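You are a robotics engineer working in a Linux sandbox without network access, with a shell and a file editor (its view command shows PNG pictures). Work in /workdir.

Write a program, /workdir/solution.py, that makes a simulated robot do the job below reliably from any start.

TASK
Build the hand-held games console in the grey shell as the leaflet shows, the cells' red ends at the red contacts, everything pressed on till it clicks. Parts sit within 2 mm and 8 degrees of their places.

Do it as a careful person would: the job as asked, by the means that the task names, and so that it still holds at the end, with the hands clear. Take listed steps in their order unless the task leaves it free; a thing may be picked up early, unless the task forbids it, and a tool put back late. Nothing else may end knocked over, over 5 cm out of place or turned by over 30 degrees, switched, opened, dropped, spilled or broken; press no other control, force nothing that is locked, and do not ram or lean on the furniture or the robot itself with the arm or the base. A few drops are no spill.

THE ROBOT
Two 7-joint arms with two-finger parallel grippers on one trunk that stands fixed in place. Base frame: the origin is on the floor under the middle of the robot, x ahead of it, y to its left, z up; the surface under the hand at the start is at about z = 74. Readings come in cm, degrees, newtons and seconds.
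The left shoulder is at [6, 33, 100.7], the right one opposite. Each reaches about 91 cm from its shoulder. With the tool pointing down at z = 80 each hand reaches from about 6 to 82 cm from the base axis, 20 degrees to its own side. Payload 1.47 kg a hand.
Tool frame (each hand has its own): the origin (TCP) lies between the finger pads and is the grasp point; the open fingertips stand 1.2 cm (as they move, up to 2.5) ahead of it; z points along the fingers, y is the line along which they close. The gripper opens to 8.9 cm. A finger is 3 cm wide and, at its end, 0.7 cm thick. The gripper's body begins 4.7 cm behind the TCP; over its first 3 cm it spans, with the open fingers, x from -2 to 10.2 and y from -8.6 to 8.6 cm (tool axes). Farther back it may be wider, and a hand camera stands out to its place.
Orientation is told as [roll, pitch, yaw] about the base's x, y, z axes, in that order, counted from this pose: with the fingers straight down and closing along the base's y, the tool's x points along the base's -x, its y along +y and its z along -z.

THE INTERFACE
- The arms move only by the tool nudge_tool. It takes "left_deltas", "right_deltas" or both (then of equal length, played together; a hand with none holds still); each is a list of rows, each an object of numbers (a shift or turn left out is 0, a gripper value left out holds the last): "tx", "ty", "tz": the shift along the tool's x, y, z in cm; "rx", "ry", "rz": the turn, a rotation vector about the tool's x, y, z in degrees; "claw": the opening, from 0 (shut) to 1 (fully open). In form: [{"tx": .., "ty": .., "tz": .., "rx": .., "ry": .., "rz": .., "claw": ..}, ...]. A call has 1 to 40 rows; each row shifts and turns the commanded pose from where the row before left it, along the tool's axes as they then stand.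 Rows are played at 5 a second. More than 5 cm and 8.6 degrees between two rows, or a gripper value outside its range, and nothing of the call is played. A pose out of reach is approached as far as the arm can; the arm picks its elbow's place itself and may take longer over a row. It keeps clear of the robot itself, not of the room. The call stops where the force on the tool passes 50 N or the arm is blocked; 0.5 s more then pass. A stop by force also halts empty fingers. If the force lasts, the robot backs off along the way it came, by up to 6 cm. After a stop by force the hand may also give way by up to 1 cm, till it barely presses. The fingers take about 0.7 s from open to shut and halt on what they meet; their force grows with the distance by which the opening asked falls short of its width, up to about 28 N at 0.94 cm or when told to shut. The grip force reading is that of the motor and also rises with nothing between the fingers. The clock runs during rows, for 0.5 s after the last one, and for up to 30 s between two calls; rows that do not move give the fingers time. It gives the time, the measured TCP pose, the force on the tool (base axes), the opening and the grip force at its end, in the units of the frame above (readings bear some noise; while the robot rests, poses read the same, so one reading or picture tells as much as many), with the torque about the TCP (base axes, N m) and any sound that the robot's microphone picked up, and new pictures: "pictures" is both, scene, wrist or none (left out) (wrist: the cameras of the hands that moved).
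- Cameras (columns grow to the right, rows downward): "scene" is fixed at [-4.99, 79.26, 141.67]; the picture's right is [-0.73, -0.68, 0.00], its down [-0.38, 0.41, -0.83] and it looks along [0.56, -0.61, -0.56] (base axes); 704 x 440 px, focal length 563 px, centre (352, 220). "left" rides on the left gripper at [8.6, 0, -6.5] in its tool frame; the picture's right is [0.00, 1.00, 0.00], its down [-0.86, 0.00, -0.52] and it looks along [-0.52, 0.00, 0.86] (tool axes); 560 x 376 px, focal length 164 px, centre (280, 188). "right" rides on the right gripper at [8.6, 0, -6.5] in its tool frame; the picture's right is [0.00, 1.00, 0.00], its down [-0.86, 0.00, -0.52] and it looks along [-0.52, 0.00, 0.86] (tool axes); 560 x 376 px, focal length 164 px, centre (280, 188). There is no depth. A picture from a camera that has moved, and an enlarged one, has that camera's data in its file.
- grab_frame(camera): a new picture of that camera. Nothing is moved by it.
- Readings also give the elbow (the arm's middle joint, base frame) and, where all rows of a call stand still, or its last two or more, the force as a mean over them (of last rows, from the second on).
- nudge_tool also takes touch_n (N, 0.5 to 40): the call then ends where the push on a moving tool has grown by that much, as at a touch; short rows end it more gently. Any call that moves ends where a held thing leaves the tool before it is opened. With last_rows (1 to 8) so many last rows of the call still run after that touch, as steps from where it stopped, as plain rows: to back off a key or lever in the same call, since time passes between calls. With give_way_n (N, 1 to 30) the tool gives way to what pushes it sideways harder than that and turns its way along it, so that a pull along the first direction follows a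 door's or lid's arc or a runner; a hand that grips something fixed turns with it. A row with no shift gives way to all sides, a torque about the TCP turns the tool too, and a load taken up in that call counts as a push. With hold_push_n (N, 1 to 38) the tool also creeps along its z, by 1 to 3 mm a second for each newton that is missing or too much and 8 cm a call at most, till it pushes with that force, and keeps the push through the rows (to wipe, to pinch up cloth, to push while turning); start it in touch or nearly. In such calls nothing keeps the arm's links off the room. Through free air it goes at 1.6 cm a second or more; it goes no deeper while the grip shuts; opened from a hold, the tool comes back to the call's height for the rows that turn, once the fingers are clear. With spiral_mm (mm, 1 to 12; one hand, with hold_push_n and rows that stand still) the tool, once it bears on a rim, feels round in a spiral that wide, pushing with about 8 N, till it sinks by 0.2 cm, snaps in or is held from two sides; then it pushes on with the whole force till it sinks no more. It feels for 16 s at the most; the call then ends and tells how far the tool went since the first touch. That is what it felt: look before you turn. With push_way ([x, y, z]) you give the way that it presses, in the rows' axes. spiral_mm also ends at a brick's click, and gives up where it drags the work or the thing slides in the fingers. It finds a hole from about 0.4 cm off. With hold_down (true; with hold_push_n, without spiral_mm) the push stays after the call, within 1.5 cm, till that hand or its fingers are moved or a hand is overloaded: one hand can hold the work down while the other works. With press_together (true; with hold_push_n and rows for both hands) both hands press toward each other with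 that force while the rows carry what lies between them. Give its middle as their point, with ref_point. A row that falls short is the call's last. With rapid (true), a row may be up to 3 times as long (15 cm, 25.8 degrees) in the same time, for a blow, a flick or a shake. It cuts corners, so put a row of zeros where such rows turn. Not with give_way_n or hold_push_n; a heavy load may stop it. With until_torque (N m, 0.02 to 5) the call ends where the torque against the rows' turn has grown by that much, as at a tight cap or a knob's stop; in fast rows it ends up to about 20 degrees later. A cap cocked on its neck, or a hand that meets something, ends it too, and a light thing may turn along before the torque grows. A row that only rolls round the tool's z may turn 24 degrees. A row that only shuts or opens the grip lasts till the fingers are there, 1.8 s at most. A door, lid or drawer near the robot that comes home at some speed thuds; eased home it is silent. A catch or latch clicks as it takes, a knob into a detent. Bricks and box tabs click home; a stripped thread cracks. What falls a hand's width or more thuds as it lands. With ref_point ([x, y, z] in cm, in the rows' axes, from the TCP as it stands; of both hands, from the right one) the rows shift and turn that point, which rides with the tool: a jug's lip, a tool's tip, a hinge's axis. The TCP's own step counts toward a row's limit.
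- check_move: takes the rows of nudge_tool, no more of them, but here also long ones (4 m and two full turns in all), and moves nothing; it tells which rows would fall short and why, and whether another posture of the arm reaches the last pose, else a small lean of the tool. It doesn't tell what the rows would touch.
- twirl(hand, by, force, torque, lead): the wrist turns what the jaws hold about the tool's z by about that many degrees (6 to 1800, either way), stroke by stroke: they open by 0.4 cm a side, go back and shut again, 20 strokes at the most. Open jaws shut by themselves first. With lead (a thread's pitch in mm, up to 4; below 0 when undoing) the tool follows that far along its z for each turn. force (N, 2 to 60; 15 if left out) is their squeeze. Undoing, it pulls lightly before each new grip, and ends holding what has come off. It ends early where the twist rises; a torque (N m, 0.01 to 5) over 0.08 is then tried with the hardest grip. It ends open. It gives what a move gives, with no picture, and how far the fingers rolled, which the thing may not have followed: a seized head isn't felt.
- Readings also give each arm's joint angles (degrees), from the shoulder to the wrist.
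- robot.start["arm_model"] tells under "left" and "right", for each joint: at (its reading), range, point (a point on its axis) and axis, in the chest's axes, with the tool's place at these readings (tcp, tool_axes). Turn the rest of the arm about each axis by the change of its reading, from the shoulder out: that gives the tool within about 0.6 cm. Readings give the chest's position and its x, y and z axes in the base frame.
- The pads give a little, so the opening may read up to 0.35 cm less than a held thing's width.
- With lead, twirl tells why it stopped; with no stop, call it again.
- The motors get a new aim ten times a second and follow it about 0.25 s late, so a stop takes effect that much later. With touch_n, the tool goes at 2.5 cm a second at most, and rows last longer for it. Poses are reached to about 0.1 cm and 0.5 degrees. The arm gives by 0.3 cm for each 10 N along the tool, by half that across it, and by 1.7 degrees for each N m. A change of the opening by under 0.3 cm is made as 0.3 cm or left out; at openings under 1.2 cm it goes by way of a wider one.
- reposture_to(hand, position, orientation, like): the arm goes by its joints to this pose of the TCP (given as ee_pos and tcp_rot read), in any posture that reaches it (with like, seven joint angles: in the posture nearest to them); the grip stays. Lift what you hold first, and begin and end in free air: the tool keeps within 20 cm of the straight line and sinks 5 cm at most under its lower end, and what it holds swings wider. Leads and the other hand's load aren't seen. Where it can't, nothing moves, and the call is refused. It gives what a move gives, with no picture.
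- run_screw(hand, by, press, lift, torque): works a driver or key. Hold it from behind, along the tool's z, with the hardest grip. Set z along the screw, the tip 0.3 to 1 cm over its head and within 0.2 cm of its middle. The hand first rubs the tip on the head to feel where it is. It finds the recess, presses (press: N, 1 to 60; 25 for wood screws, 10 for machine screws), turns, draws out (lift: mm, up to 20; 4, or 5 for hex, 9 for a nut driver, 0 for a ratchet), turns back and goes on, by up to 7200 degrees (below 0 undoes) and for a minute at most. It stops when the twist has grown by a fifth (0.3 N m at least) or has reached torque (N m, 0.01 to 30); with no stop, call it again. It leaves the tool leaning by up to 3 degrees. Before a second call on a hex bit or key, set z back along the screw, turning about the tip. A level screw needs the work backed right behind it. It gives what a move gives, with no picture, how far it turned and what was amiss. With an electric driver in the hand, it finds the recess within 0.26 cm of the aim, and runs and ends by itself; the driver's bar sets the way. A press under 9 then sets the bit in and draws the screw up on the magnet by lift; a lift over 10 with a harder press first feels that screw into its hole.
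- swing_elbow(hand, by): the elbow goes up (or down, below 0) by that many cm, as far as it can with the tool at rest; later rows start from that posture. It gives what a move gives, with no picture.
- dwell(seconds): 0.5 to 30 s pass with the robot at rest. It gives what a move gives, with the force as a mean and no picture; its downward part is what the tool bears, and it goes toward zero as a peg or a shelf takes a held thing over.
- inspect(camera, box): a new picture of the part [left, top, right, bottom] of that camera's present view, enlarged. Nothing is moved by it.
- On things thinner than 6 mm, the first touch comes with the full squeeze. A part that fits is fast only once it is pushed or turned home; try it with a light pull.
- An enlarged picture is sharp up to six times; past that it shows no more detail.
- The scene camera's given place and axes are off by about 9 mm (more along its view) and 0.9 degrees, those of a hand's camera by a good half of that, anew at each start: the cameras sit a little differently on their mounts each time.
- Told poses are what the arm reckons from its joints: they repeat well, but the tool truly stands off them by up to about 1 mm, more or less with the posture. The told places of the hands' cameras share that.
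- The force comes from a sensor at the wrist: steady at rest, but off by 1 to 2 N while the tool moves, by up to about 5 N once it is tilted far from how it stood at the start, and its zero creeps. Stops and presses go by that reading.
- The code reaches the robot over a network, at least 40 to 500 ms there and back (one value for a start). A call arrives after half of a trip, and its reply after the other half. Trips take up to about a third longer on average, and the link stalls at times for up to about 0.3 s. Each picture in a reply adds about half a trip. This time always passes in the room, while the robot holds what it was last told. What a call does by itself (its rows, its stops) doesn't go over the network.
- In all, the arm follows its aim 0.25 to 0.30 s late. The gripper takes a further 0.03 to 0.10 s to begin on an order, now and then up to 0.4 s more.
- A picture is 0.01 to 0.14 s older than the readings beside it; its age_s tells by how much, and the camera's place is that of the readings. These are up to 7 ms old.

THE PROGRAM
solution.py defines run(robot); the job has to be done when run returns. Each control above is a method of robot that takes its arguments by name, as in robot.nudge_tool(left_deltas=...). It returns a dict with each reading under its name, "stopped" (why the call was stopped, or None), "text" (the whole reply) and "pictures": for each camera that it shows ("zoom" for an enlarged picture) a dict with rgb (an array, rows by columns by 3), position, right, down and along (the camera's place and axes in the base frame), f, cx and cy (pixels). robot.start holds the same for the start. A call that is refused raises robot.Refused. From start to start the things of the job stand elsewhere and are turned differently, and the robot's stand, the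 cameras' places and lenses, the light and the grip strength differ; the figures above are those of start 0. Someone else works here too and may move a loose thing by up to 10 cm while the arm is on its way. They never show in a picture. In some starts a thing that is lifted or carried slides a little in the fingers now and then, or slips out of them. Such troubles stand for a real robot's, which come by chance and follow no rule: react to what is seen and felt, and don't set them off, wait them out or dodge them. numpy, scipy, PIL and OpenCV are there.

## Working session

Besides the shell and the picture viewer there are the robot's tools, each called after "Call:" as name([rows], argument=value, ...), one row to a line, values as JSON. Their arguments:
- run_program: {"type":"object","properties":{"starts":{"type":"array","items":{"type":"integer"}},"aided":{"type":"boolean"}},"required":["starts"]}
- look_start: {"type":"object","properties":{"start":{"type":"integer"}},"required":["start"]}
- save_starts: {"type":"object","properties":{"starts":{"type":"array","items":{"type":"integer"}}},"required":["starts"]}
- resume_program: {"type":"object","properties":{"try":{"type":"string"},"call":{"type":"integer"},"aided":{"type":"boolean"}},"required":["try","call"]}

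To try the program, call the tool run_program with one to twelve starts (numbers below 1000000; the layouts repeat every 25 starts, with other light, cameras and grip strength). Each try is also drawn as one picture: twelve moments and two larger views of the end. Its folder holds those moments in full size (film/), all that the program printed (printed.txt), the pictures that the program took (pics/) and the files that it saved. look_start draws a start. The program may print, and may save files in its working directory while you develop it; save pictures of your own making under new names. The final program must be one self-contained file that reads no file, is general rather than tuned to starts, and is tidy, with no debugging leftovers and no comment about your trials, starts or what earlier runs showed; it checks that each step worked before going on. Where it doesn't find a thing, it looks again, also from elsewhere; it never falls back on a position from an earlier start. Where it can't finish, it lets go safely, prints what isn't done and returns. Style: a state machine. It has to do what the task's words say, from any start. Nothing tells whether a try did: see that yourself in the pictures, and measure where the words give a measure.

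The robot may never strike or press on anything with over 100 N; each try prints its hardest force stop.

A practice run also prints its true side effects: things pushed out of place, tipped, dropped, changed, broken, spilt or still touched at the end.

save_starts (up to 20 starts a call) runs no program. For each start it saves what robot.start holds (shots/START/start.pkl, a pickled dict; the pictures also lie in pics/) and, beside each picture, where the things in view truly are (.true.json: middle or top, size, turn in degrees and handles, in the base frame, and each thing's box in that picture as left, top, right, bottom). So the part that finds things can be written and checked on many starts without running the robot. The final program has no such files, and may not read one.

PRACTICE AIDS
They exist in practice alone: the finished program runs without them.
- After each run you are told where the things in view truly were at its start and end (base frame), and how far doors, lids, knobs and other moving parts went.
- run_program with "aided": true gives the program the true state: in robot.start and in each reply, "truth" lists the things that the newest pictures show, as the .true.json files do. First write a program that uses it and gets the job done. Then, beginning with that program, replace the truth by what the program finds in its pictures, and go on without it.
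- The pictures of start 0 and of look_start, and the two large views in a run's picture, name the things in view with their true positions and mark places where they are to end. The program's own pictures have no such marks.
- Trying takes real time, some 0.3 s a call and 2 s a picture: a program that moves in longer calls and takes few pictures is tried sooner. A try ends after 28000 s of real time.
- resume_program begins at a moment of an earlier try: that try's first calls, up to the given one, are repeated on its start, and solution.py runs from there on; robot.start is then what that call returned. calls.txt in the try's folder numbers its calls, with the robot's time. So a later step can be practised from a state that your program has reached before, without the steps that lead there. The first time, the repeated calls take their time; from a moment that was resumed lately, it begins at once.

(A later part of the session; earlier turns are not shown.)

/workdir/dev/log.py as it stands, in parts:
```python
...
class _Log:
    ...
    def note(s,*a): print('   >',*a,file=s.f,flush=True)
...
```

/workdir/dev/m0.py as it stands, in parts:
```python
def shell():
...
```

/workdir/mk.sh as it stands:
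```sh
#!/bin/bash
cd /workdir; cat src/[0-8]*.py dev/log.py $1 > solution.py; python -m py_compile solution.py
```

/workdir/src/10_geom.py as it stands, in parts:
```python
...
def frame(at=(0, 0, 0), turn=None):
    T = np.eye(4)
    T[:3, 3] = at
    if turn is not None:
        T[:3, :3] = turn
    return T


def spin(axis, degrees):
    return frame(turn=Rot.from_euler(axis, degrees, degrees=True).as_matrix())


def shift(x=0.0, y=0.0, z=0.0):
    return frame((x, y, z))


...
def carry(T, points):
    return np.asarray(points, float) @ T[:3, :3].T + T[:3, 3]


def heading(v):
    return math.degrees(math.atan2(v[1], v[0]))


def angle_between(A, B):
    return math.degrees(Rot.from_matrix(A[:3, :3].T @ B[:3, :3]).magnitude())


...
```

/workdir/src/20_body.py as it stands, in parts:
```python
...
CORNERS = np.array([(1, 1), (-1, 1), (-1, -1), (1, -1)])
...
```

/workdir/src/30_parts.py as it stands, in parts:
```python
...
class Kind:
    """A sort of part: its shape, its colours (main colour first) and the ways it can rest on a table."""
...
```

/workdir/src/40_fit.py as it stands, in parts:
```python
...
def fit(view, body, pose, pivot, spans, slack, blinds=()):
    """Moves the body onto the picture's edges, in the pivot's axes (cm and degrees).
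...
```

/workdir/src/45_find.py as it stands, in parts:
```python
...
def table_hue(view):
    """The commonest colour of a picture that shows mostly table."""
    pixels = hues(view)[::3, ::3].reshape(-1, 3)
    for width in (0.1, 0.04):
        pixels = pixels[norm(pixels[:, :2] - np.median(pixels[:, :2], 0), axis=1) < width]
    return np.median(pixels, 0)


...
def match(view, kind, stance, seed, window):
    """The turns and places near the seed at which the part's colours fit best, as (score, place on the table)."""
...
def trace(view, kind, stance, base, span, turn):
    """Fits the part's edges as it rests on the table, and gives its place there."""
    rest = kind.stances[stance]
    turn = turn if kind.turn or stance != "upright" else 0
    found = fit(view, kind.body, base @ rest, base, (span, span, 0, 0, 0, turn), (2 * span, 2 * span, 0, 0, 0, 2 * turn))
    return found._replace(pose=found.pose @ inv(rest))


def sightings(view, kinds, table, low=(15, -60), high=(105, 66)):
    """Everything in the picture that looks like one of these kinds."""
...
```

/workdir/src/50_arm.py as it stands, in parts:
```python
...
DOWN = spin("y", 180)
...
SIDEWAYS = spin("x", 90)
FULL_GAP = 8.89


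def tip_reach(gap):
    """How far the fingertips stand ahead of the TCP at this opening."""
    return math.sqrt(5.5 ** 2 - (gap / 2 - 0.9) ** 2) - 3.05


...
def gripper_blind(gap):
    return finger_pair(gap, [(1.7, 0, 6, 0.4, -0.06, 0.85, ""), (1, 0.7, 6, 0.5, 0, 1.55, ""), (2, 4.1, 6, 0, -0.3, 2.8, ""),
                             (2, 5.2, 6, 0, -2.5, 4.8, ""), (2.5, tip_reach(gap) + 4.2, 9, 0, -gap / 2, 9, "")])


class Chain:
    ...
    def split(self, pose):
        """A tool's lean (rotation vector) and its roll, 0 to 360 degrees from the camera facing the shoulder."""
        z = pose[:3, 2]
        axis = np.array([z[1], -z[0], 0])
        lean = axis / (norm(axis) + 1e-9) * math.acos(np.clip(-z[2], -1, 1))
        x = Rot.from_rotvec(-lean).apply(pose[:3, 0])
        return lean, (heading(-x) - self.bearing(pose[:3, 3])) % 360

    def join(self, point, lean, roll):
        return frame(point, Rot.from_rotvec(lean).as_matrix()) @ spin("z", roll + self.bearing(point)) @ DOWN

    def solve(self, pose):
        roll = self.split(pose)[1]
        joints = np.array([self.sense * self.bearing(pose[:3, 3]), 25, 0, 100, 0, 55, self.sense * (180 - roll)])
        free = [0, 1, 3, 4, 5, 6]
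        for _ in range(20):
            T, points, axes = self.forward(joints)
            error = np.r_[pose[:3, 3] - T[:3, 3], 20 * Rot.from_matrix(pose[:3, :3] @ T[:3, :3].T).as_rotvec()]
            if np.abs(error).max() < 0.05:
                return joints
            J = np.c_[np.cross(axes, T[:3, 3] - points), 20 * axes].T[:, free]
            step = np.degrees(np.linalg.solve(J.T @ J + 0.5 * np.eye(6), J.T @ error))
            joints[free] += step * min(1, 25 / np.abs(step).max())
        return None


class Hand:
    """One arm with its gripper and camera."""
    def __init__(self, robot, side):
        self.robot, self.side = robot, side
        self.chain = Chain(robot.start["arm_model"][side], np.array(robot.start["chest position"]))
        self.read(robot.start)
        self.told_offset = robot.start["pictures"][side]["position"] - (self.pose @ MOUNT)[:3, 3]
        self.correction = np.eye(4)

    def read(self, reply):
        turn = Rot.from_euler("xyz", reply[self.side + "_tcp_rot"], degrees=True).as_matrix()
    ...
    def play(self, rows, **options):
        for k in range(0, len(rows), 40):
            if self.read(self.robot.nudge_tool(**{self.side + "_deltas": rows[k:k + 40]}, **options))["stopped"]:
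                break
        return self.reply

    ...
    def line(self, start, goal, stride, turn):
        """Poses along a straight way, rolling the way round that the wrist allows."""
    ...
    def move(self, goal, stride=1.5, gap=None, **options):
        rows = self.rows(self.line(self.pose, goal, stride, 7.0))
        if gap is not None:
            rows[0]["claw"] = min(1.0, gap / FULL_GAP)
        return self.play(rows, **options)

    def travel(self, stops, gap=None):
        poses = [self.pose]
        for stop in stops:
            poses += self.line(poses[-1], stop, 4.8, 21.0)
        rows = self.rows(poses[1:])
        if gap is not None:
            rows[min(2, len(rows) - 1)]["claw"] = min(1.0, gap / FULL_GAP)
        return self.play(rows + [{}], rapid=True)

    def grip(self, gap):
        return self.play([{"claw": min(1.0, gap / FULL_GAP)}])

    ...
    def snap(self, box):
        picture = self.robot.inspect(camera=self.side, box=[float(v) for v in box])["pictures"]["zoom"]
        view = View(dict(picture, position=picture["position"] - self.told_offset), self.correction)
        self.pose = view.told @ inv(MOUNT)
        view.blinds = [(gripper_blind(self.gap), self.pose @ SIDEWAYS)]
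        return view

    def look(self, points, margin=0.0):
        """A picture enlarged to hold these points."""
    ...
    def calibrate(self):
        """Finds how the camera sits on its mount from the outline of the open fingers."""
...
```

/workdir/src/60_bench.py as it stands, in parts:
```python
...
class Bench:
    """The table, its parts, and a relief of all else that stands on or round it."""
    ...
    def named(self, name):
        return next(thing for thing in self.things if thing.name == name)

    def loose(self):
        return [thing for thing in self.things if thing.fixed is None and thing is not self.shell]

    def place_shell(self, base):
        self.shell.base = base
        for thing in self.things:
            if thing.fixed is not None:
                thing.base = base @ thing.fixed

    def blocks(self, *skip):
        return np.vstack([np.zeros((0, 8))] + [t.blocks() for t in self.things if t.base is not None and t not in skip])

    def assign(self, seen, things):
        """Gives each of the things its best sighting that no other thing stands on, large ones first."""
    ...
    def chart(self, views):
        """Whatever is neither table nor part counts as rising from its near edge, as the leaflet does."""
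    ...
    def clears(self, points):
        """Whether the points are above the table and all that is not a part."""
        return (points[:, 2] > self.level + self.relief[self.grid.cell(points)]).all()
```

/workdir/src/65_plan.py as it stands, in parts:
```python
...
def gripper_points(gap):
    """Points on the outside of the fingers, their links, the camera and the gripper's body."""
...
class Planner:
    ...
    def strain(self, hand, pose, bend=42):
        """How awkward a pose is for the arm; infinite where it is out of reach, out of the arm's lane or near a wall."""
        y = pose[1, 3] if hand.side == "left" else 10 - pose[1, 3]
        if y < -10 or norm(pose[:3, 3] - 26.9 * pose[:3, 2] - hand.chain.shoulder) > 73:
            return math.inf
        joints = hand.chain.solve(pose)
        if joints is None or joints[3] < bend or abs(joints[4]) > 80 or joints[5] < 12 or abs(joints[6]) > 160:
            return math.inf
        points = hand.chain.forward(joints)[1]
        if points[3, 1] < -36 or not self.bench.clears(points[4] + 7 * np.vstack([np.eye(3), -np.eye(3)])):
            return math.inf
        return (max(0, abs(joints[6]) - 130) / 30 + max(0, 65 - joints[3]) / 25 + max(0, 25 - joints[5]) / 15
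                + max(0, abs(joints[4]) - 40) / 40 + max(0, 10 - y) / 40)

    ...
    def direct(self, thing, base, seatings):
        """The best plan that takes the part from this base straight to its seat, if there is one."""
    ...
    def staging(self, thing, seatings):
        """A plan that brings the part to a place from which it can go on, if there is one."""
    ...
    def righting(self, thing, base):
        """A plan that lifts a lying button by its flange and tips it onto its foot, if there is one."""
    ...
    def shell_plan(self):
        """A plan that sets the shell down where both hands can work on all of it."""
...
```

View /workdir/v/a.png

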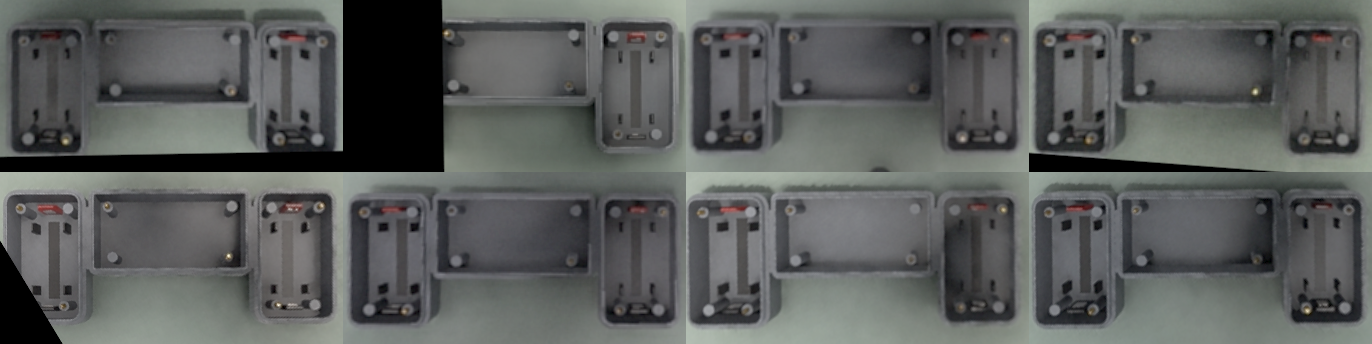

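```bash
cd /workdir && python - <<'E'
import re
p='src/50_arm.py'; s=open(p).read()
s=s.replace("""        self.correction = np.eye(4)

    def read""","""        self.correction, self.table = np.eye(4), None

    def read""")
s=s.replace("""        view.blinds = [(gripper_blind(self.gap), self.pose @ SIDEWAYS)]
        return view
""","""        view.blinds, view.table = [(gripper_blind(self.gap), self.pose @ SIDEWAYS)], self.table
        self.robot.log.append(("view", self.side, (view.pose, self.pose, self.gap, self.table)))  # DEV
        return view
""")
s=s.replace("""    def travel(self, stops, gap=None):
        poses = [self.pose]
        for stop in stops:
            poses += self.line(poses[-1], stop, 4.8, 21.0)
        rows = self.rows(poses[1:])
        if gap is not None:
            rows[min(2, len(rows) - 1)]["claw"] = min(1.0, gap / FULL_GAP)
        return self.play(rows + [{}], rapid=True)
""","""    def course(self, stops):
        \"\"\"Poses for a quick way through these stops, with a pause at each.\"\"\"
        poses = [self.pose]
        for stop in stops:
            if norm(stop[:3, 3] - poses[-1][:3, 3]) > 0.05 or angle_between(stop, poses[-1]) > 0.3:
                poses += self.line(poses[-1], stop, 4.8, 21.0)
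                poses.append(poses[-1])
        return poses[1:]

    def travel(self, course, gap=None):
        rows = self.rows(course) or [{}]
        if gap is not None:
            rows[min(2, len(rows) - 1)]["claw"] = min(1.0, gap / FULL_GAP)
        return self.play(rows, rapid=True)

    def at(self, pose):
        return norm(pose[:3, 3] - self.pose[:3, 3]) < 0.6 and angle_between(pose, self.pose) < 3
""")
s=s.replace("""    def solve(self, pose):""","""    def within_reach(self, pose):
        \"\"\"The pose, drawn toward the shoulder as far as the arm's length asks.\"\"\"
        out = pose[:3, 3] - WRIST * pose[:3, 2] - self.shoulder
        excess = norm(out[:2]) - math.sqrt(71.5 ** 2 - out[2] ** 2)
        return shift(*-max(excess, 0) * out[:2] / norm(out[:2])) @ pose

    def solve(self, pose):""")
s=s.replace("FULL_GAP = 8.89\n","FULL_GAP, WRIST = 8.89, 26.9\n")
open(p,'w').write(s)
p='src/65_plan.py'; s=open(p).read()
s=s.replace("26.9 * pose","WRIST * pose")
open(p,'w').write(s)
p='src/60_bench.py'; s=open(p).read()
s=s.replace("""    def blocks(self, *skip):""","""    def assembly(self):
        \"\"\"The shell with all that is built into it, as one kind of part.\"\"\"
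        prisms, colours = list(self.shell.kind.body.prisms), ["dark"]
        for thing in self.things:
            if thing.fixed is not None:
                colours += [colour for names, _ in thing.kind.paint for colour in names if colour != "table"]
                if thing.stance == "upright":
                    x, y, z = thing.fixed[:3, 3]
                    prisms += [p._replace(x=p.x + x, y=p.y + y, z0=p.z0 + z, z1=p.z1 + z) for p in thing.kind.body.prisms]
        return Kind(prisms, {" ".join(colours): prisms}, step=0.2)

    def blocks(self, *skip):""")
open(p,'w').write(s)
E
cat > src/70_job.py <<'E'


# ---------------------------------------------------------------- the job

TABLE_LEVEL, CRUISE, HOVER = 74.0, 10.0, 4.0
PARKS = {"left": (42, 48), "right": (44, -32)}
LANES = {"left": (8, 38), "right": (-20,)}
STATIONS = ((42, 0), (53, 10), (66, 26))


def station(x, y, lean=0):
    return shift(x, y, TABLE_LEVEL + 23 - lean / 10) @ spin("y", -lean) @ spin("z", 180) @ DOWN


def raised(pose, height):
    return shift(z=height) @ pose


class Mishap(Exception):
    """A move didn't end as it should."""


class Job:
    """The state machine. Each state is a method that returns the next state."""

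    def __init__(self, robot):
        self.hands = [Hand(robot, "right"), Hand(robot, "left")]
        self.bench = Bench(TABLE_LEVEL)
        self.planner = Planner(self.bench, self.hands)
        self.steps, self.shell_set = list(STEPS), False
        self.thing = self.plan = self.held = None
        self.seating = False
        self.note = robot.note  # DEV

    # ------------------------------------------------------------ moving

    def go(self, hand, goal, gap=None):
        """Takes the hand to a pose by way of the cruising height, round the leaflet if need be."""
        up, over = [hand.chain.within_reach(raised(T, max(0, TABLE_LEVEL + CRUISE - T[2, 3]))) for T in (hand.pose, goal)]
        inward = [hand.chain.join(np.r_[min(T[0, 3], 55), T[1:3, 3]], np.zeros(3), hand.chain.split(T)[1]) for T in (up, over)]
        points = gripper_points(max(hand.gap, gap or 0))
        for stops in ([up, over, goal], [up, inward[0], over, goal], [up, inward[1], over, goal], [up, *inward, over, goal]):
            course = hand.course(stops)
            if all(self.bench.clears(carry(pose, points)) for pose in course):
                break
        if hand.travel(course, gap)["stopped"]:
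            raise Mishap(hand.reply["stopped"])
        if not hand.at(goal):
            self.note("NOT AT GOAL", goal[:3, 3], hand.pose[:3, 3])  # DEV

    def park(self, hand):
        goal = station(*PARKS[hand.side])
        if norm(hand.pose[:3, 3] - goal[:3, 3]) > 2:
            self.go(hand, hand.chain.join(goal[:3, 3], np.zeros(3), np.clip(hand.chain.split(hand.pose)[1], 60, 300)))

    def use(self, hand):
        for other in self.hands:
            if other is not hand:
                self.park(other)
        return hand

    # ------------------------------------------------------------ seeing

    def relocate(self, hand, thing):
        """Finds a loose part again in a close picture; tells whether it is there."""
        kind = thing.kind
        view = hand.look(carry(thing.base @ thing.rest, kind.hull), 1.6)
        options = [(score, trace(view, kind, thing.stance, base, 0.25, 6))
                   for score, base in match(view, kind, thing.stance, thing.base[:3, 3], 1.5)]
        score, found = max(options, key=lambda o: o[0] * o[1].score)
        self.note("relocate", thing.name, [(round(s, 2), round(f.score, 2), f.count) for s, f in options], (inv(thing.base) @ found.pose)[:3, 3], round(heading((inv(thing.base) @ found.pose)[:3, 0]), 1))  # DEV
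        if score < 0.55 or found.score < 0.3:
            return False
        turn, period = heading((inv(thing.base) @ found.pose)[:3, 0]), kind.turn if thing.stance == "upright" else 360
        thing.base = found.pose @ spin("z", -period * round(turn / period) if period else -turn)
        return True

    def sight(self, hand, span):
        """Measures the held part and the assembly in one picture."""
        thing, step, bench = self.thing, self.steps[0], self.bench
        seat = self.seat()
        hull = carry(thing.rest, thing.kind.hull)
        view = hand.look(np.vstack([carry(hand.pose @ self.held, hull), carry(seat, hull), carry(seat, np.c_[4 * CORNERS, np.zeros(4)])]), 1.0)
        pivot = hand.pose @ shift(z=tip_reach(hand.gap) - 0.6)
        square = thing.kind.turn or thing.stance != "upright"
        pose = hand.pose @ self.held @ thing.rest
        found = fit(view, thing.kind.body, pose, pivot, (0.3, 0.15, 0.15, 0, 2, 2 if square else 0), (0.3, 0.1, 0.08, 0, 1.5, 1.5 if square else 0))
        self.note("held", thing.name, round(found.score, 2), found.count, show(inv(pivot) @ found.pose @ inv(pose) @ pivot))  # DEV
        self.held = inv(hand.pose) @ found.pose @ inv(thing.rest)
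        blinds = [(thing.kind.body, found.pose)]
        found = fit(view, bench.assembly().body, bench.shell.base, seat, (span, span, 0.15, 0, 0, 5 * span), (1, 1, 0.15, 0, 0, 5), blinds)
        self.note("shell", round(found.score, 2), found.count, show(inv(seat) @ found.pose @ inv(bench.shell.base) @ seat), "z %.2f" % found.pose[2, 3])  # DEV
        bench.place_shell(found.pose)
        if step.parent != "shell":
            parent, seat = bench.named(step.parent), self.seat()
            found = fit(view, parent.kind.body, parent.base, seat, (0.1, 0.1, 0.1, 0, 0, 1), (0.1, 0.1, 0.1, 0, 0, 1), blinds)
            self.note("parent", round(found.score, 2), found.count, show(inv(seat) @ found.pose @ inv(parent.base) @ seat))  # DEV

    def seat(self):
        step = self.steps[0]
        return self.bench.named(step.parent).base @ step.seat

    def seated_tool(self):
        """The tool's pose once the held part is on its seat."""
        return self.seat() @ self.like @ inv(self.held)

    # ------------------------------------------------------------ states

    def survey(self):
        views = []
        for hand in self.hands:
            order = STATIONS
            for y in LANES[hand.side]:
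                for x, lean in order:
                    self.go(hand, station(x, y, lean), FULL_GAP)
                    if hand.table is None:
                        hand.calibrate()
                        hand.table = table_hue(hand.snap((116, 0, 444, 220)))
                    views.append(hand.snap((95, 0, 465, 248)))
                order = order[::-1]
            if hand.side == "right":
                self.park(hand)
        seen = sorted((s for view in views for s in sightings(view, KINDS.values(), TABLE_LEVEL)), key=lambda s: -s.score)
        self.bench.assign(seen, self.bench.things)
        self.bench.chart(views)
        for t in self.bench.things: self.note(t.name, t.stance, None if t.base is None else show(t.base))  # DEV
        return self.choose

    def choose(self):
        bench, planner = self.bench, self.planner
        self.seating = False
        if not self.shell_set:
            self.thing, self.plan = bench.shell, planner.shell_plan()
            return self.approach
        if not self.steps:
            return self.finish
        options = []
        for thing in bench.loose():
            if thing.name == self.steps[0].kind and thing.base is not None:
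                seatings = planner.seatings(thing, self.seat())
                plan = planner.direct(thing, thing.base, seatings) if thing.stance == thing.mounting else None
                options.append((plan.cost if plan else math.inf, thing, plan, seatings))
        _, self.thing, self.plan, seatings = min(options, key=lambda o: o[0])
        self.seating = self.plan is not None
        if self.seating:
            self.like = inv(self.seat()) @ self.plan.goal
        elif self.thing.stance != self.thing.mounting:
            self.plan = planner.righting(self.thing, self.thing.base)
        self.plan = self.plan or planner.staging(self.thing, seatings)
        self.note("=====", self.steps[0].title, "seat" if self.seating else "stage", self.plan.hand.side, round(self.plan.cost, 1))  # DEV
        return self.approach

    def approach(self):
        thing, hand = self.thing, self.use(self.plan.hand)
        before = thing.base
        self.go(hand, hand.chain.within_reach(raised(before @ self.plan.hold, HOVER)), self.plan.gap)
        if not self.relocate(hand, thing):
            return self.search
        if norm(thing.base[:3, 3] - before[:3, 3]) > 0.8 or angle_between(thing.base, before) > 8:
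            return self.choose
        return self.grasp

    def search(self):
        thing, hand = self.thing, self.plan.hand
        self.go(hand, hand.chain.within_reach(raised(hand.pose, 10)), FULL_GAP)
        seen = sightings(hand.snap((60, 0, 500, 295)), [thing.kind], TABLE_LEVEL)
        self.note("search", [(round(s.score, 2), s.stance, s.base[:2, 3]) for s in seen])  # DEV
        self.bench.assign(seen, [thing])
        return self.choose

    def grasp(self):
        thing, plan, hand = self.thing, self.plan, self.plan.hand
        goal = thing.base @ plan.hold
        hand.move(raised(goal, 2.6), 0.5)
        if hand.move(goal, 0.45, touch_n=6)["stopped"]:
            hand.move(raised(hand.pose, 3))
            return self.approach
        hand.grip(0)
        if abs(hand.gap - plan.grip.width) > 0.45:
            hand.grip(plan.gap)
            hand.move(raised(hand.pose, 3))
            return self.approach
        self.note("grasp off", show(inv(goal) @ hand.pose))  # DEV
        self.held = inv(hand.pose) @ thing.base
        self.held[1, 3] = inv(plan.hold)[1, 3]
        hand.move(raised(hand.pose, 1.5), 0.75)
        return self.insert if self.seating else self.set_down

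    def set_down(self):
        thing, plan, hand = self.thing, self.plan, self.plan.hand
        goal = plan.goal @ inv(self.held)
        self.go(hand, raised(goal, 2))
        hand.move(raised(goal, 0.5), 0.5)
        hand.move(raised(goal, -0.3), 0.2, touch_n=3)
        self.note("set down at", (hand.pose @ self.held)[2, 3] - plan.goal[2, 3])  # DEV
        hand.grip(plan.gap)
        base = hand.pose @ self.held
        if base[2, 2] < 0.7:
            thing.stance, base = "upright", frame((base @ thing.rest)[:3, 3])
        base = shift(*base[:2, 3], TABLE_LEVEL) @ spin("z", heading(base[:3, 0]))
        hand.move(raised(hand.pose, 3), 0.75)
        if thing is self.bench.shell:
            self.bench.place_shell(base)
            self.shell_set = True
        thing.base = base
        return self.choose

    def insert(self):
        thing, hand, step = self.thing, self.plan.hand, self.steps[0]
        self.go(hand, raised(self.seated_tool(), step.entry + 2.5))
        self.sight(hand, 0.5)
        hand.move(raised(self.seated_tool(), step.entry + 1.0), 0.4)
        self.sight(hand, 0.15)
        goal = self.seated_tool()

        def report(what):
            self.note(what, show(inv(self.seat() @ self.like) @ hand.pose @ self.held))
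        hand.move(raised(goal, step.entry + 0.15), 0.3)
        report("entry")
        hand.move(raised(goal, -0.4), 0.25, touch_n=3)
        report("touch")
        for force in (6, 12, 20, 30):
            hand.play([{}] * 5, hold_push_n=force)
            report("push %d" % force)
            if "click" in hand.reply["text"]:
                break
        else:
            hand.play([{}] * 3, hold_push_n=25, spiral_mm=2)
            report("spiral")
        hand.grip(min(hand.gap + 0.6, 2.05 if thing.name == "cell" else 9))
        hand.move(raised(hand.pose, 3.5), 0.7)
        thing.fixed = inv(self.bench.shell.base) @ self.seat()
        self.bench.place_shell(self.bench.shell.base)
        view = hand.look(carry(thing.base @ thing.rest, thing.kind.hull), 2.0)
        found = fit(view, thing.kind.body, thing.base @ thing.rest, thing.base, (0.3, 0.3, 0.5, 0, 0, 2), (0.5, 0.5, 1, 0, 0, 3))
        self.note("after", round(found.score, 2), found.count, show(inv(thing.base) @ found.pose @ inv(thing.rest)))  # DEV
        self.steps.pop(0)
        return self.choose

    def finish(self):
        for hand in self.hands:
            self.park(hand)
E
cat >> dev/log.py <<'E'
def show(T): return '[%.2f %.2f %.2f | %.1f %.1f %.1f]'%(*T[:3,3],*Rot.from_matrix(T[:3,:3]).as_rotvec(degrees=True))
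E
cat > dev/e6.py <<'E'
def go(robot):
    job=Job(robot); state=job.survey; n=0
    while state and n<140:
        robot.note('--',state.__name__); state=state(); n+=1
E
./mk.sh dev/e6.py
```

```text
(no output)
```

Call:
run_program(starts=[0,1,3,4], aided=true)

```text
start 0: the program crashed; ended at 170 s after 81 calls; force stops 0; side effects: none; picture: runs/010_start0/film.png
truly, at the start (base frame, cm): grey console shell middle [62.2, 6.1, 75.4], turned -177.0 degrees; green main board middle [67.1, 35.7, 74.4], turned 126.0 degrees; white key board middle [55.3, 18.8, 75.3], turned 46.0 degrees; purple key board middle [41.7, -28.9, 75.3], turned 150.0 degrees; teal lithium cell middle [38.4, 40.5, 74.9], turned -76.0 degrees; teal lithium cell middle [38.6, 33.7, 74.9], turned 102.0 degrees; blue computer module middle [61.0, -20.4, 74.7], turned -119.0 degrees; black direction pad middle [66.6, 48.5, 74.9], turned -106.0 degrees; red button middle [46.5, -9.5, 74.7], turned 127.0 degrees; yellow button middle [58.5, -28.2, 74.7], turned -147.0 degrees; orange grip cover middle [51.8, 52.1, 75.0], turned 19.0 degrees; cream grip cover middle [69.3, -33.7, 75.0], turned 134.0 degrees; black screen cover middle [71.8, -12.1, 75.0], turned -125.0 degrees; grey thumb cap middle [36.0, 3.3, 74.8], turned -1.0 degrees; grey thumb cap middle [43.2, 7.2, 74.8], turned -162.0 degrees; cream cell rest middle [53.8, 37.0, 74.5], turned -90.0 degrees
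truly, at the end (base frame, cm): grey console shell middle [39.6, 16.9, 75.4], turned 173.0 degrees; green main board middle [37.8, 15.2, 77.1], turned -177.0 degrees; white key board middle [55.3, 18.8, 75.3], turned 46.0 degrees; purple key board middle [41.7, -28.9, 75.3], turned 150.0 degrees; teal lithium cell middle [48.0, 15.8, 75.2], turned 174.0 degrees; teal lithium cell middle [32.2, 19.3, 76.6], turned -104.0 degrees; blue computer module middle [61.0, -20.4, 74.7], turned -119.0 degrees; black direction pad middle [66.6, 48.5, 74.9], turned -106.0 degrees; red button middle [46.5, -9.5, 74.7], turned 127.0 degrees; yellow button middle [58.5, -28.2, 74.7], turned -147.0 degrees; orange grip cover middle [51.8, 52.1, 75.0], turned 19.0 degrees; cream grip cover middle [69.3, -33.7, 75.0], turned 134.0 degrees; black screen cover middle [71.8, -12.1, 75.0], turned -125.0 degrees; grey thumb cap middle [36.0, 3.3, 74.8], turned -1.0 degrees; grey thumb cap middle [43.2, 7.2, 74.8], turned -162.0 degrees; cream cell rest middle [53.8, 37.0, 74.5], turned -90.0 degrees
Traceback (most recent call last):
  File "solution.py", line 1301, in run
    try: go(robot)
         ~~^^^^^^^
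  File "solution.py", line 1307, in go
    robot.note('--',state.__name__); state=state(); n+=1
                                           ~~~~~^^
  File "solution.py", line 1241, in insert
    self.go(hand, raised(self.seated_tool(), step.entry + 2.5))
    ~~~~~~~^^^^^^^^^^^^^^^^^^^^^^^^^^^^^^^^^^^^^^^^^^^^^^^^^^^^
  File "solution.py", line 1078, in go
    raise Mishap(hand.reply["stopped"])
<run_path>.Mishap: stopped in row 13 (left hand): the held thing left the tool; the commanded pose is now the measured one

start 1: the program crashed; ended at 121 s after 58 calls; force stops 0; side effects: hh cell is still touched; hh shell is still touched; picture: runs/010_start1/film.png
truly, at the start (base frame, cm): grey console shell middle [65.2, 4.7, 75.4], turned -91.0 degrees; green main board middle [84.1, 43.2, 74.4], turned 137.0 degrees; white key board middle [62.6, 36.0, 75.3], turned 132.0 degrees; purple key board middle [53.7, -4.5, 75.3], turned -93.0 degrees; teal lithium cell middle [55.7, 25.7, 75.3], turned -108.0 degrees; teal lithium cell middle [49.0, 38.3, 74.9], turned -76.0 degrees; blue computer module middle [61.3, -30.1, 74.7], turned -40.0 degrees; black direction pad middle [56.8, 7.6, 74.9], turned -165.0 degrees; red button middle [46.8, -1.6, 74.7], turned -151.0 degrees; yellow button middle [51.4, 9.7, 74.7], turned -101.0 degrees; orange grip cover middle [62.0, 53.2, 75.0], turned -20.0 degrees; cream grip cover middle [64.9, -19.3, 75.0], turned 38.0 degrees; black screen cover middle [50.8, -26.8, 75.0], turned 128.0 degrees; grey thumb cap middle [43.0, 28.6, 74.8], turned 36.0 degrees; grey thumb cap middle [71.4, -32.3, 74.8], turned -29.0 degrees; cream cell rest middle [55.0, 23.6, 74.5], turned -108.0 degrees
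truly, at the end (base frame, cm): grey console shell middle [53.2, 18.3, 88.4], turned -108.0 degrees; green main board middle [84.1, 43.2, 74.4], turned 137.0 degrees; white key board middle [62.6, 36.0, 75.3], turned 132.0 degrees; purple key board middle [53.7, -4.5, 75.3], turned -93.0 degrees; teal lithium cell middle [55.7, 25.7, 75.3], turned -108.0 degrees; teal lithium cell middle [55.9, 26.4, 88.8], turned -108.0 degrees; blue computer module middle [61.3, -30.1, 74.7], turned -40.0 degrees; black direction pad middle [56.8, 7.6, 74.9], turned -165.0 degrees; red button middle [46.9, -1.7, 74.7], turned -83.0 degrees; yellow button middle [51.4, 9.7, 74.7], turned -101.0 degrees; orange grip cover middle [62.0, 53.2, 75.0], turned -20.0 degrees; cream grip cover middle [64.9, -19.3, 75.0], turned 38.0 degrees; black screen cover middle [50.8, -26.8, 75.0], turned 128.0 degrees; grey thumb cap middle [43.0, 28.6, 74.8], turned 36.0 degrees; grey thumb cap middle [71.4, -32.3, 74.8], turned -29.0 degrees; cream cell rest middle [55.0, 23.6, 74.5], turned -108.0 degrees
Traceback (most recent call last):
  File "solution.py", line 1301, in run
    try: go(robot)
         ~~^^^^^^^
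  File "solution.py", line 1307, in go
    robot.note('--',state.__name__); state=state(); n+=1
                                           ~~~~~^^
  File "solution.py", line 1174, in choose
    _, self.thing, self.plan, seatings = min(options, key=lambda o: o[0])
                                         ~~~^^^^^^^^^^^^^^^^^^^^^^^^^^^^^
ValueError: min() iterable argument is empty

start 3: the program crashed; ended at 62 s after 30 calls; force stops 0; side effects: none; picture: runs/010_start3/film.png
truly, at the start (base frame, cm): grey console shell middle [65.4, 12.3, 75.4], turned -1.0 degrees; green main board middle [67.9, 54.5, 74.4], turned -85.0 degrees; white key board middle [75.2, 26.4, 75.3], turned -159.0 degrees; purple key board middle [45.1, 4.1, 75.3], turned -20.0 degrees; teal lithium cell middle [56.1, 56.6, 74.9], turned -109.0 degrees; teal lithium cell middle [41.6, 35.2, 74.9], turned -170.0 degrees; blue computer module middle [73.8, -26.8, 74.7], turned 175.0 degrees; black direction pad middle [75.4, 44.1, 74.9], turned -49.0 degrees; red button middle [48.9, -14.8, 74.7], turned -4.0 degrees; yellow button middle [80.2, -0.6, 74.7], turned 34.0 degrees; orange grip cover middle [47.9, 23.6, 75.0], turned -162.0 degrees; cream grip cover middle [56.3, -15.9, 75.0], turned -174.0 degrees; black screen cover middle [56.9, -2.8, 75.0], turned -108.0 degrees; grey thumb cap middle [84.6, 42.2, 74.8], turned -147.0 degrees; grey thumb cap middle [78.1, -16.2, 74.8], turned 140.0 degrees; cream cell rest middle [58.8, 42.0, 74.5], turned -90.0 degrees
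truly, at the end (base frame, cm): grey console shell middle [64.9, 12.3, 75.4], turned 2.0 degrees; green main board middle [67.9, 54.5, 74.4], turned -85.0 degrees; white key board middle [75.2, 26.4, 75.3], turned -159.0 degrees; purple key board middle [45.1, 4.1, 75.3], turned -20.0 degrees; teal lithium cell middle [56.1, 56.6, 74.9], turned -109.0 degrees; teal lithium cell middle [41.6, 35.2, 74.9], turned -170.0 degrees; blue computer module middle [73.8, -26.8, 74.7], turned 175.0 degrees; black direction pad middle [75.4, 44.1, 74.9], turned -49.0 degrees; red button middle [48.9, -14.8, 74.7], turned -4.0 degrees; yellow button middle [80.2, -0.6, 74.7], turned 34.0 degrees; orange grip cover middle [47.9, 23.6, 75.0], turned -162.0 degrees; cream grip cover middle [56.3, -15.9, 75.0], turned -174.0 degrees; black screen cover middle [56.9, -2.8, 75.0], turned -108.0 degrees; grey thumb cap middle [84.6, 42.2, 74.8], turned -147.0 degrees; grey thumb cap middle [78.1, -16.2, 74.8], turned 140.0 degrees; cream cell rest middle [58.8, 42.0, 74.5], turned -90.0 degrees
Traceback (most recent call last):
  File "solution.py", line 1301, in run
    try: go(robot)
         ~~^^^^^^^
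  File "solution.py", line 1307, in go
    robot.note('--',state.__name__); state=state(); n+=1
                                           ~~~~~^^
  File "solution.py", line 1223, in set_down
    self.go(hand, raised(goal, 2))
    ~~~~~~~^^^^^^^^^^^^^^^^^^^^^^^
  File "solution.py", line 1078, in go
    raise Mishap(hand.reply["stopped"])
<run_path>.Mishap: stopped in row 6 (left hand): the held thing left the tool; the commanded pose is now the measured one

start 4: the program crashed; ended at 117 s after 58 calls; force stops 0; side effects: hh cell is still touched; hh shell is still touched; picture: runs/010_start4/film.png
truly, at the start (base frame, cm): grey console shell middle [66.8, 13.0, 75.4], turned -90.0 degrees; green main board middle [52.9, 21.7, 74.4], turned 11.0 degrees; white key board middle [77.9, 24.1, 75.3], turned 2.0 degrees; purple key board middle [57.6, -19.3, 75.3], turned 171.0 degrees; teal lithium cell middle [50.6, 47.5, 74.9], turned 70.0 degrees; teal lithium cell middle [47.3, 30.6, 74.9], turned 176.0 degrees; blue computer module middle [51.1, -3.8, 74.7], turned -12.0 degrees; black direction pad middle [57.5, 29.4, 74.9], turned -7.0 degrees; red button middle [65.6, -3.0, 74.7], turned -178.0 degrees; yellow button middle [72.4, -22.2, 74.7], turned 172.0 degrees; orange grip cover middle [81.4, 45.8, 75.0], turned -42.0 degrees; cream grip cover middle [72.4, -12.5, 75.0], turned -60.0 degrees; black screen cover middle [78.1, 1.8, 75.0], turned -91.0 degrees; grey thumb cap middle [59.7, 11.7, 74.8], turned 179.0 degrees; grey thumb cap middle [61.7, -26.3, 74.8], turned 2.0 degrees
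truly, at the end (base frame, cm): grey console shell middle [47.7, 39.9, 88.4], turned -109.0 degrees; green main board middle [52.9, 21.7, 74.4], turned 11.0 degrees; white key board middle [77.9, 24.1, 75.3], turned 2.0 degrees; purple key board middle [57.6, -19.3, 75.3], turned 171.0 degrees; teal lithium cell middle [50.6, 47.5, 74.9], turned 70.0 degrees; teal lithium cell middle [50.5, 47.9, 88.9], turned -109.0 degrees; blue computer module middle [51.1, -3.8, 74.7], turned -12.0 degrees; black direction pad middle [57.5, 29.4, 74.9], turned -7.0 degrees; red button middle [65.6, -3.0, 74.7], turned -178.0 degrees; yellow button middle [72.4, -22.2, 74.7], turned 172.0 degrees; orange grip cover middle [81.4, 45.8, 75.0], turned -42.0 degrees; cream grip cover middle [72.4, -12.5, 75.0], turned -60.0 degrees; black screen cover middle [78.1, 1.8, 75.0], turned -91.0 degrees; grey thumb cap middle [59.7, 11.7, 74.8], turned 179.0 degrees; grey thumb cap middle [61.7, -26.3, 74.8], turned 2.0 degrees; cream cell rest middle [58.8, 42.0, 74.5], turned -90.0 degrees
Traceback (most recent call last):
  File "solution.py", line 1301, in run
    try: go(robot)
         ~~^^^^^^^
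  File "solution.py", line 1307, in go
    robot.note('--',state.__name__); state=state(); n+=1
                                           ~~~~~^^
  File "solution.py", line 1174, in choose
    _, self.thing, self.plan, seatings = min(options, key=lambda o: o[0])
                                         ~~~^^^^^^^^^^^^^^^^^^^^^^^^^^^^^
ValueError: min() iterable argument is empty
```

```bash
cd /workdir; cat > sl.sh <<'E'
#!/bin/bash
# sl.sh RUN START [from-pattern] : short log
f=$(ls -d runs/$(printf %03d $1)_start$2*)/calls.log
sed -e 's/ nudge / /' -e 's/stopped in row \([0-9]*\) ([a-z]* hand): the force on the tool changed by as much as was asked.*pose is now the measured one/TOUCH\1/' -e "s/{'rapid': True}/rapid/" -e 's/ J3 -\?[0-4] / /' -e 's/ rt[0-9.]*$//' -e "s/[{}',]//g" -e 's/; the commanded pose is now the measured one//' $f | grep -v ' inspe '
E
chmod +x sl.sh; ./sl.sh 10 0 | sed -n '28,200p'
```

```text
   > -- choose
   > -- approach
#24 t52.8 rapid l n12 [62.02 4.27 80.91] [0.2 -0.1 -177.7] F[0.1 0.2 -0.5] g7.28/0 J3 7 J7 33 
   > relocate shell [(0.93 0.59 1020)] [-0.07 -0.05  0.  ] -0.0
   > -- grasp
#26 t54.6  l n4 [62.29 4.39 79.5] [-0.1 0.3 -177.7] F[0.5 0.1 -0.2] g7.28/0 J3 7 J7 33 
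#27 t56.5 touch_n: 6 l n6 [62.26 4.52 76.81] [0.2 -0.2 -177.7] F[0.1 0.1 0.0] g7.28/0 J3 7 J7 32 
#28 t58.2  l n1 [62.25 4.52 76.81] [0.2 -0.2 -177.2] F[0.0 0.5 -0.2] g5.80/28 J3 7 J7 33 
   > grasp off [-0.03 -0.08 0.06 | -0.2 -0.2 -0.4]
#29 t59.3  l n2 [62.26 4.51 78.33] [0.2 -0.3 -177.2] F[0.2 0.2 -1.2] g5.80/28 J3 7 J7 33 
   > -- set_down
#30 t62.5 rapid l n13 [36.25 14.44 78.79] [-0.1 0.0 -169.8] F[0.2 0.2 -1.6] g5.80/28 J3 10 J7 42 
#31 t64.5  l n3 [36.3 14.3 77.35] [0.2 -0.5 -169.7] F[0.3 -0.2 -1.9] g5.80/28 J3 10 J7 42 
#32 t66.2 touch_n: 3 l n5 [36.25 14.36 76.86] [0.2 -0.1 -169.6] F[0.5 -0.2 -1.4] g5.80/27 J3 10 J7 42 stopped in row 5 (left hand): the force on the tool changed by as much as was asked; the commanded pose now lies on the rows line as far along as the tool got
   > set down at 0.049832318865043135
#33 t68.0  l n1 [36.32 14.28 76.86] [0.2 -0.2 -169.6] F[0.0 -0.1 -0.3] g7.33/0 J3 10 J7 42 
#34 t69.4  l n4 [36.32 14.29 79.9] [0.2 -0.1 -169.6] F[0.4 0.4 -0.4] g7.33/0 J3 10 J7 41 
   > -- choose
   > ===== left cell seat left 0.5
   > -- approach
#35 t72.3 rapid l n11 [38.04 40.46 80.78] [0.1 0.0 -166.4] F[0.0 -0.1 0.1] g3.33/0 J3 -16 J7 4 
   > relocate cell [(0.94 0.76 246)] [ 0.23  0.01 -0.  ] 0.1
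   > -- grasp
#37 t74.0  l n3 [38.21 40.44 79.43] [0.1 -0.1 -166.0] F[0.3 0.3 -0.3] g3.33/0 J3 -16 J7 3 
#38 t75.8 touch_n: 6 l n6 [38.24 40.44 76.86] [-0.1 0.2 -165.9] F[0.5 0.0 -0.2] g3.33/0 J3 -16 J7 2 
#39 t76.8  l n1 [38.22 40.44 76.85] [-0.2 0.3 -165.9] F[0.4 0.1 0.0] g1.79/28 J3 -16 J7 2 
   > grasp off [-0.03 0.02 0.02 | 0.2 0.3 -0.2]
#40 t77.8  l n2 [38.22 40.42 78.4] [-0.1 0.3 -165.9] F[0.4 0.2 -1.3] g1.79/28 J3 -16 J7 3 
   > -- insert
#41 t80.6 rapid l n11 [44.35 17.5 81.83] [-0.2 0.4 100.0] F[0.7 0.1 -0.4] g1.79/28 J7 -59 
   > held cell 0.78 129 [0.07 0.03 -0.13 | -0.0 0.6 -0.5]
   > shell 0.62 661 [-0.12 -0.09 0.15 | -0.0 -0.0 0.4] z 74.15
#43 t82.2  l n4 [44.27 17.55 80.46] [-0.3 -0.4 100.0] F[0.4 0.2 -0.4] g1.79/28 J7 -58 
   > held cell 0.75 134 [0.04 -0.05 -0.04 | -0.0 0.1 1.1]
   > shell 0.63 604 [0.01 0.02 0.01 | 0.0 -0.0 0.1] z 74.16
#45 t83.9  l n4 [44.24 17.62 79.57] [-0.3 -0.4 101.5] F[0.6 0.3 -0.6] g1.79/28 J7 -56 
   > entry [0.01 -0.04 2.45 | 0.1 -0.1 0.1]
#46 t86.4 touch_n: 3 l n12 [44.2 17.67 77.78] [-0.3 -0.4 101.5] F[0.0 -0.3 -1.7] g1.79/28 J7 -57 stopped in row 10 (left hand): the force on the tool changed by as much as was asked; the commanded pose now lies on the rows line as far along as the tool got
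   > touch [-0.05 -0.07 0.66 | 0.1 -0.1 0.1]
#47 t88.0 hold_push_n: 6 l n5 [44.37 17.6 77.67] [-0.3 -0.5 101.4] F[-1.7 1.1 6.5] g1.79/28 J7 -56 
   > push 6 [0.05 0.09 0.55 | 0.1 0.0 0.0]
#48 t89.6 hold_push_n: 12 l n5 [44.35 17.58 77.18] [-0.3 -0.4 101.4] F[-2.1 -0.1 9.3] g1.79/28 J7 -57 heard: snap
   > push 12 [0.07 0.06 0.06 | 0.1 -0.1 0.0]
#49 t91.2 hold_push_n: 20 l n5 [44.43 17.56 77.1] [-0.4 -0.3 101.4] F[-5.2 2.8 19.7] g1.79/28 J7 -57 
   > push 20 [0.11 0.14 -0.01 | 0.2 -0.2 0.0]
#50 t92.9 hold_push_n: 30 l n5 [44.56 17.49 77.03] [-0.6 -0.3 101.4] F[-7.2 2.3 28.8] g1.79/28 J7 -56 
   > push 30 [0.20 0.27 -0.08 | 0.4 -0.2 0.0]
#51 t109.7 hold_push_n: 25 spiral_mm: 2 l n3 [44.45 17.6 77.04] [-0.3 -0.5 100.5] F[-0.3 -1.8 6.4] g1.79/28 J7 -57 the left tool went since the first touch: [-0.1 0.12 0.02]
   > spiral [0.06 0.16 -0.08 | 0.1 0.0 -0.9]
#52 t111.9  l n1 [44.41 17.6 77.04] [-0.3 -0.5 100.5] F[0.2 0.3 -0.2] g1.95/0 J7 -57 
#53 t113.5  l n5 [44.37 17.82 80.22] [-0.3 -0.4 101.5] F[0.0 0.3 -0.2] g2.00/0 J7 -56 
   > after 0.79 246 [-0.06 0.09 0.11 | -0.0 0.0 1.6]
   > -- choose
   > ===== right cell seat left 1.1
   > -- approach
#55 t116.3 rapid l n10 [38.26 33.87 80.89] [-0.1 0.1 -167.9] F[0.5 0.2 -0.5] g3.28/0 J3 -7 J7 13 
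   > relocate cell [(0.8 0.63 246)] [ 0.7   0.13 -0.  ] 0.2
   > -- grasp
#57 t118.1  l n4 [37.65 33.53 79.42] [-0.1 0.1 -167.9] F[0.3 0.2 -0.6] g3.28/0 J3 -7 J7 13 
#58 t119.9 touch_n: 6 l n6 [37.68 33.54 76.87] [0.1 -0.3 -167.9] F[0.6 0.5 -0.3] g3.28/0 J3 -7 J7 11 
#59 t121.2  l n1 [37.67 33.53 76.87] [0.2 -0.3 -167.9] F[0.8 0.5 -0.1] g1.85/28 J3 -7 J7 11 
   > grasp off [-0.06 -0.01 -0.00 | -0.2 -0.3 0.1]
#60 t122.2  l n2 [37.73 33.61 78.38] [0.1 -0.3 -167.9] F[0.0 0.4 -0.6] g1.85/28 J3 -7 J7 12 
   > -- insert
#61 t125.0 rapid l n11 [27.62 14.22 82.06] [0.3 -0.1 -79.6] F[0.2 0.2 -0.4] g1.79/28 J3 36 J7 125 
   > held cell 0.57 129 [-0.05 0.01 -0.13 | -0.0 0.7 0.1]
   > shell 0.57 697 [-0.19 0.07 0.01 | 0.0 -0.0 0.6] z 74.17
#63 t126.9  l n5 [27.65 14.59 80.45] [0.4 -1.3 -78.6] F[0.3 0.4 -0.9] g1.79/28 J3 36 J7 124 
   > held cell 0.59 126 [0.05 0.00 -0.04 | -0.0 0.5 -0.1]
   > shell 0.56 600 [0.01 -0.00 -0.03 | -0.0 -0.0 0.2] z 74.14
#65 t128.3  l n3 [27.6 14.56 79.55] [0.4 -1.2 -78.6] F[-0.2 0.1 -0.5] g1.79/28 J3 37 J7 125 
   > entry [0.00 -0.04 2.43 | 0.2 0.3 0.1]
#66 t129.7 touch_n: 3 l n12 [27.61 14.55 78.95] [0.3 -1.2 -78.7] F[0.9 0.1 0.8] g1.79/29 J3 38 J7 125 stopped in row 5 (left hand): the force on the tool changed by as much as was asked; the commanded pose now lies on the rows line as far along as the tool got
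   > touch [0.01 -0.04 1.83 | 0.1 0.3 -0.0]
#67 t131.4 hold_push_n: 6 l n5 [27.62 14.53 78.92] [0.3 -0.8 -78.6] F[-1.1 1.2 5.6] g1.79/28 J3 38 J7 126 
   > push 6 [0.02 -0.03 1.80 | 0.1 0.7 0.1]
#68 t133.0 hold_push_n: 12 l n5 [27.65 14.49 78.72] [0.3 -0.7 -78.5] F[-1.5 0.1 8.9] g1.79/28 J3 39 J7 126 
   > push 12 [0.06 -0.01 1.60 | 0.1 0.8 0.2]
#69 t134.7 hold_push_n: 20 l n5 [27.69 14.41 77.67] [0.4 -0.7 -78.6] F[-1.1 0.5 8.1] g1.79/28 J3 40 J7 128 
   > push 20 [0.14 0.02 0.55 | 0.2 0.8 0.1]
#70 t136.3 hold_push_n: 30 l n5 [27.87 14.27 77.2] [0.6 -1.6 -78.6] F[-4.3 6.6 27.7] g1.79/28 J3 40 J7 127 
   > push 30 [0.36 0.17 0.08 | 0.4 -0.2 0.1]
#71 t153.1 hold_push_n: 25 spiral_mm: 2 l n3 [27.81 14.35 77.21] [0.0 -1.7 -79.2] F[-2.0 -1.3 9.9] g1.79/28 J3 39 J7 125 the left tool went since the first touch: [-0.06 0.06 0.0]
   > spiral [0.27 0.10 0.09 | -0.2 -0.2 -0.5]
#72 t155.4  l n1 [27.73 14.38 77.21] [0.0 -1.6 -79.2] F[0.2 0.5 -0.3] g1.95/0 J3 39 J7 125 
#73 t157.0  l n5 [27.74 14.54 80.41] [-0.1 -1.7 -78.7] F[0.4 0.3 -2.1] g2.00/0 J3 36 J7 123 
   > after 0.21 232 [0.27 -0.31 0.41 | 0.0 0.0 1.0]
   > -- choose
   > ===== main board seat left 0.3
   > -- approach
#75 t160.8 rapid l n15 [66.95 35.33 80.96] [-0.5 -0.4 125.7] F[0.0 0.3 -0.4] g4.91/0 J3 16 J7 -48 
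   > relocate main [(0.83 0.83 469)] [ 0.06 -0.16  0.  ] 0.2
   > -- grasp
#77 t162.6  l n4 [67.11 35.56 79.27] [0.0 0.2 125.6] F[0.1 0.3 -0.3] g4.91/0 J3 16 J7 -49 
#78 t164.4 touch_n: 6 l n6 [67.14 35.57 76.75] [0.0 0.2 126.2] F[0.5 0.0 -0.2] g4.91/0 J3 15 J7 -48 
#79 t165.5  l n1 [67.12 35.57 76.73] [0.0 0.2 126.2] F[0.3 0.3 0.0] g3.41/27 J3 15 J7 -48 
   > grasp off [0.00 -0.01 -0.04 | 0.0 0.2 -0.4]
#80 t166.5  l n2 [67.09 35.61 78.19] [0.0 0.2 126.2] F[0.1 0.4 -0.6] g3.41/28 J3 15 J7 -48 
   > -- insert
#81 t169.6 rapid l n14 [36.55 14.65 82.69] [-0.1 0.2 -168.3] F[-0.1 0.4 -0.6] g0.00/22 J3 26 J7 39 stopped in row 13 (left hand): the held thing left the tool
```

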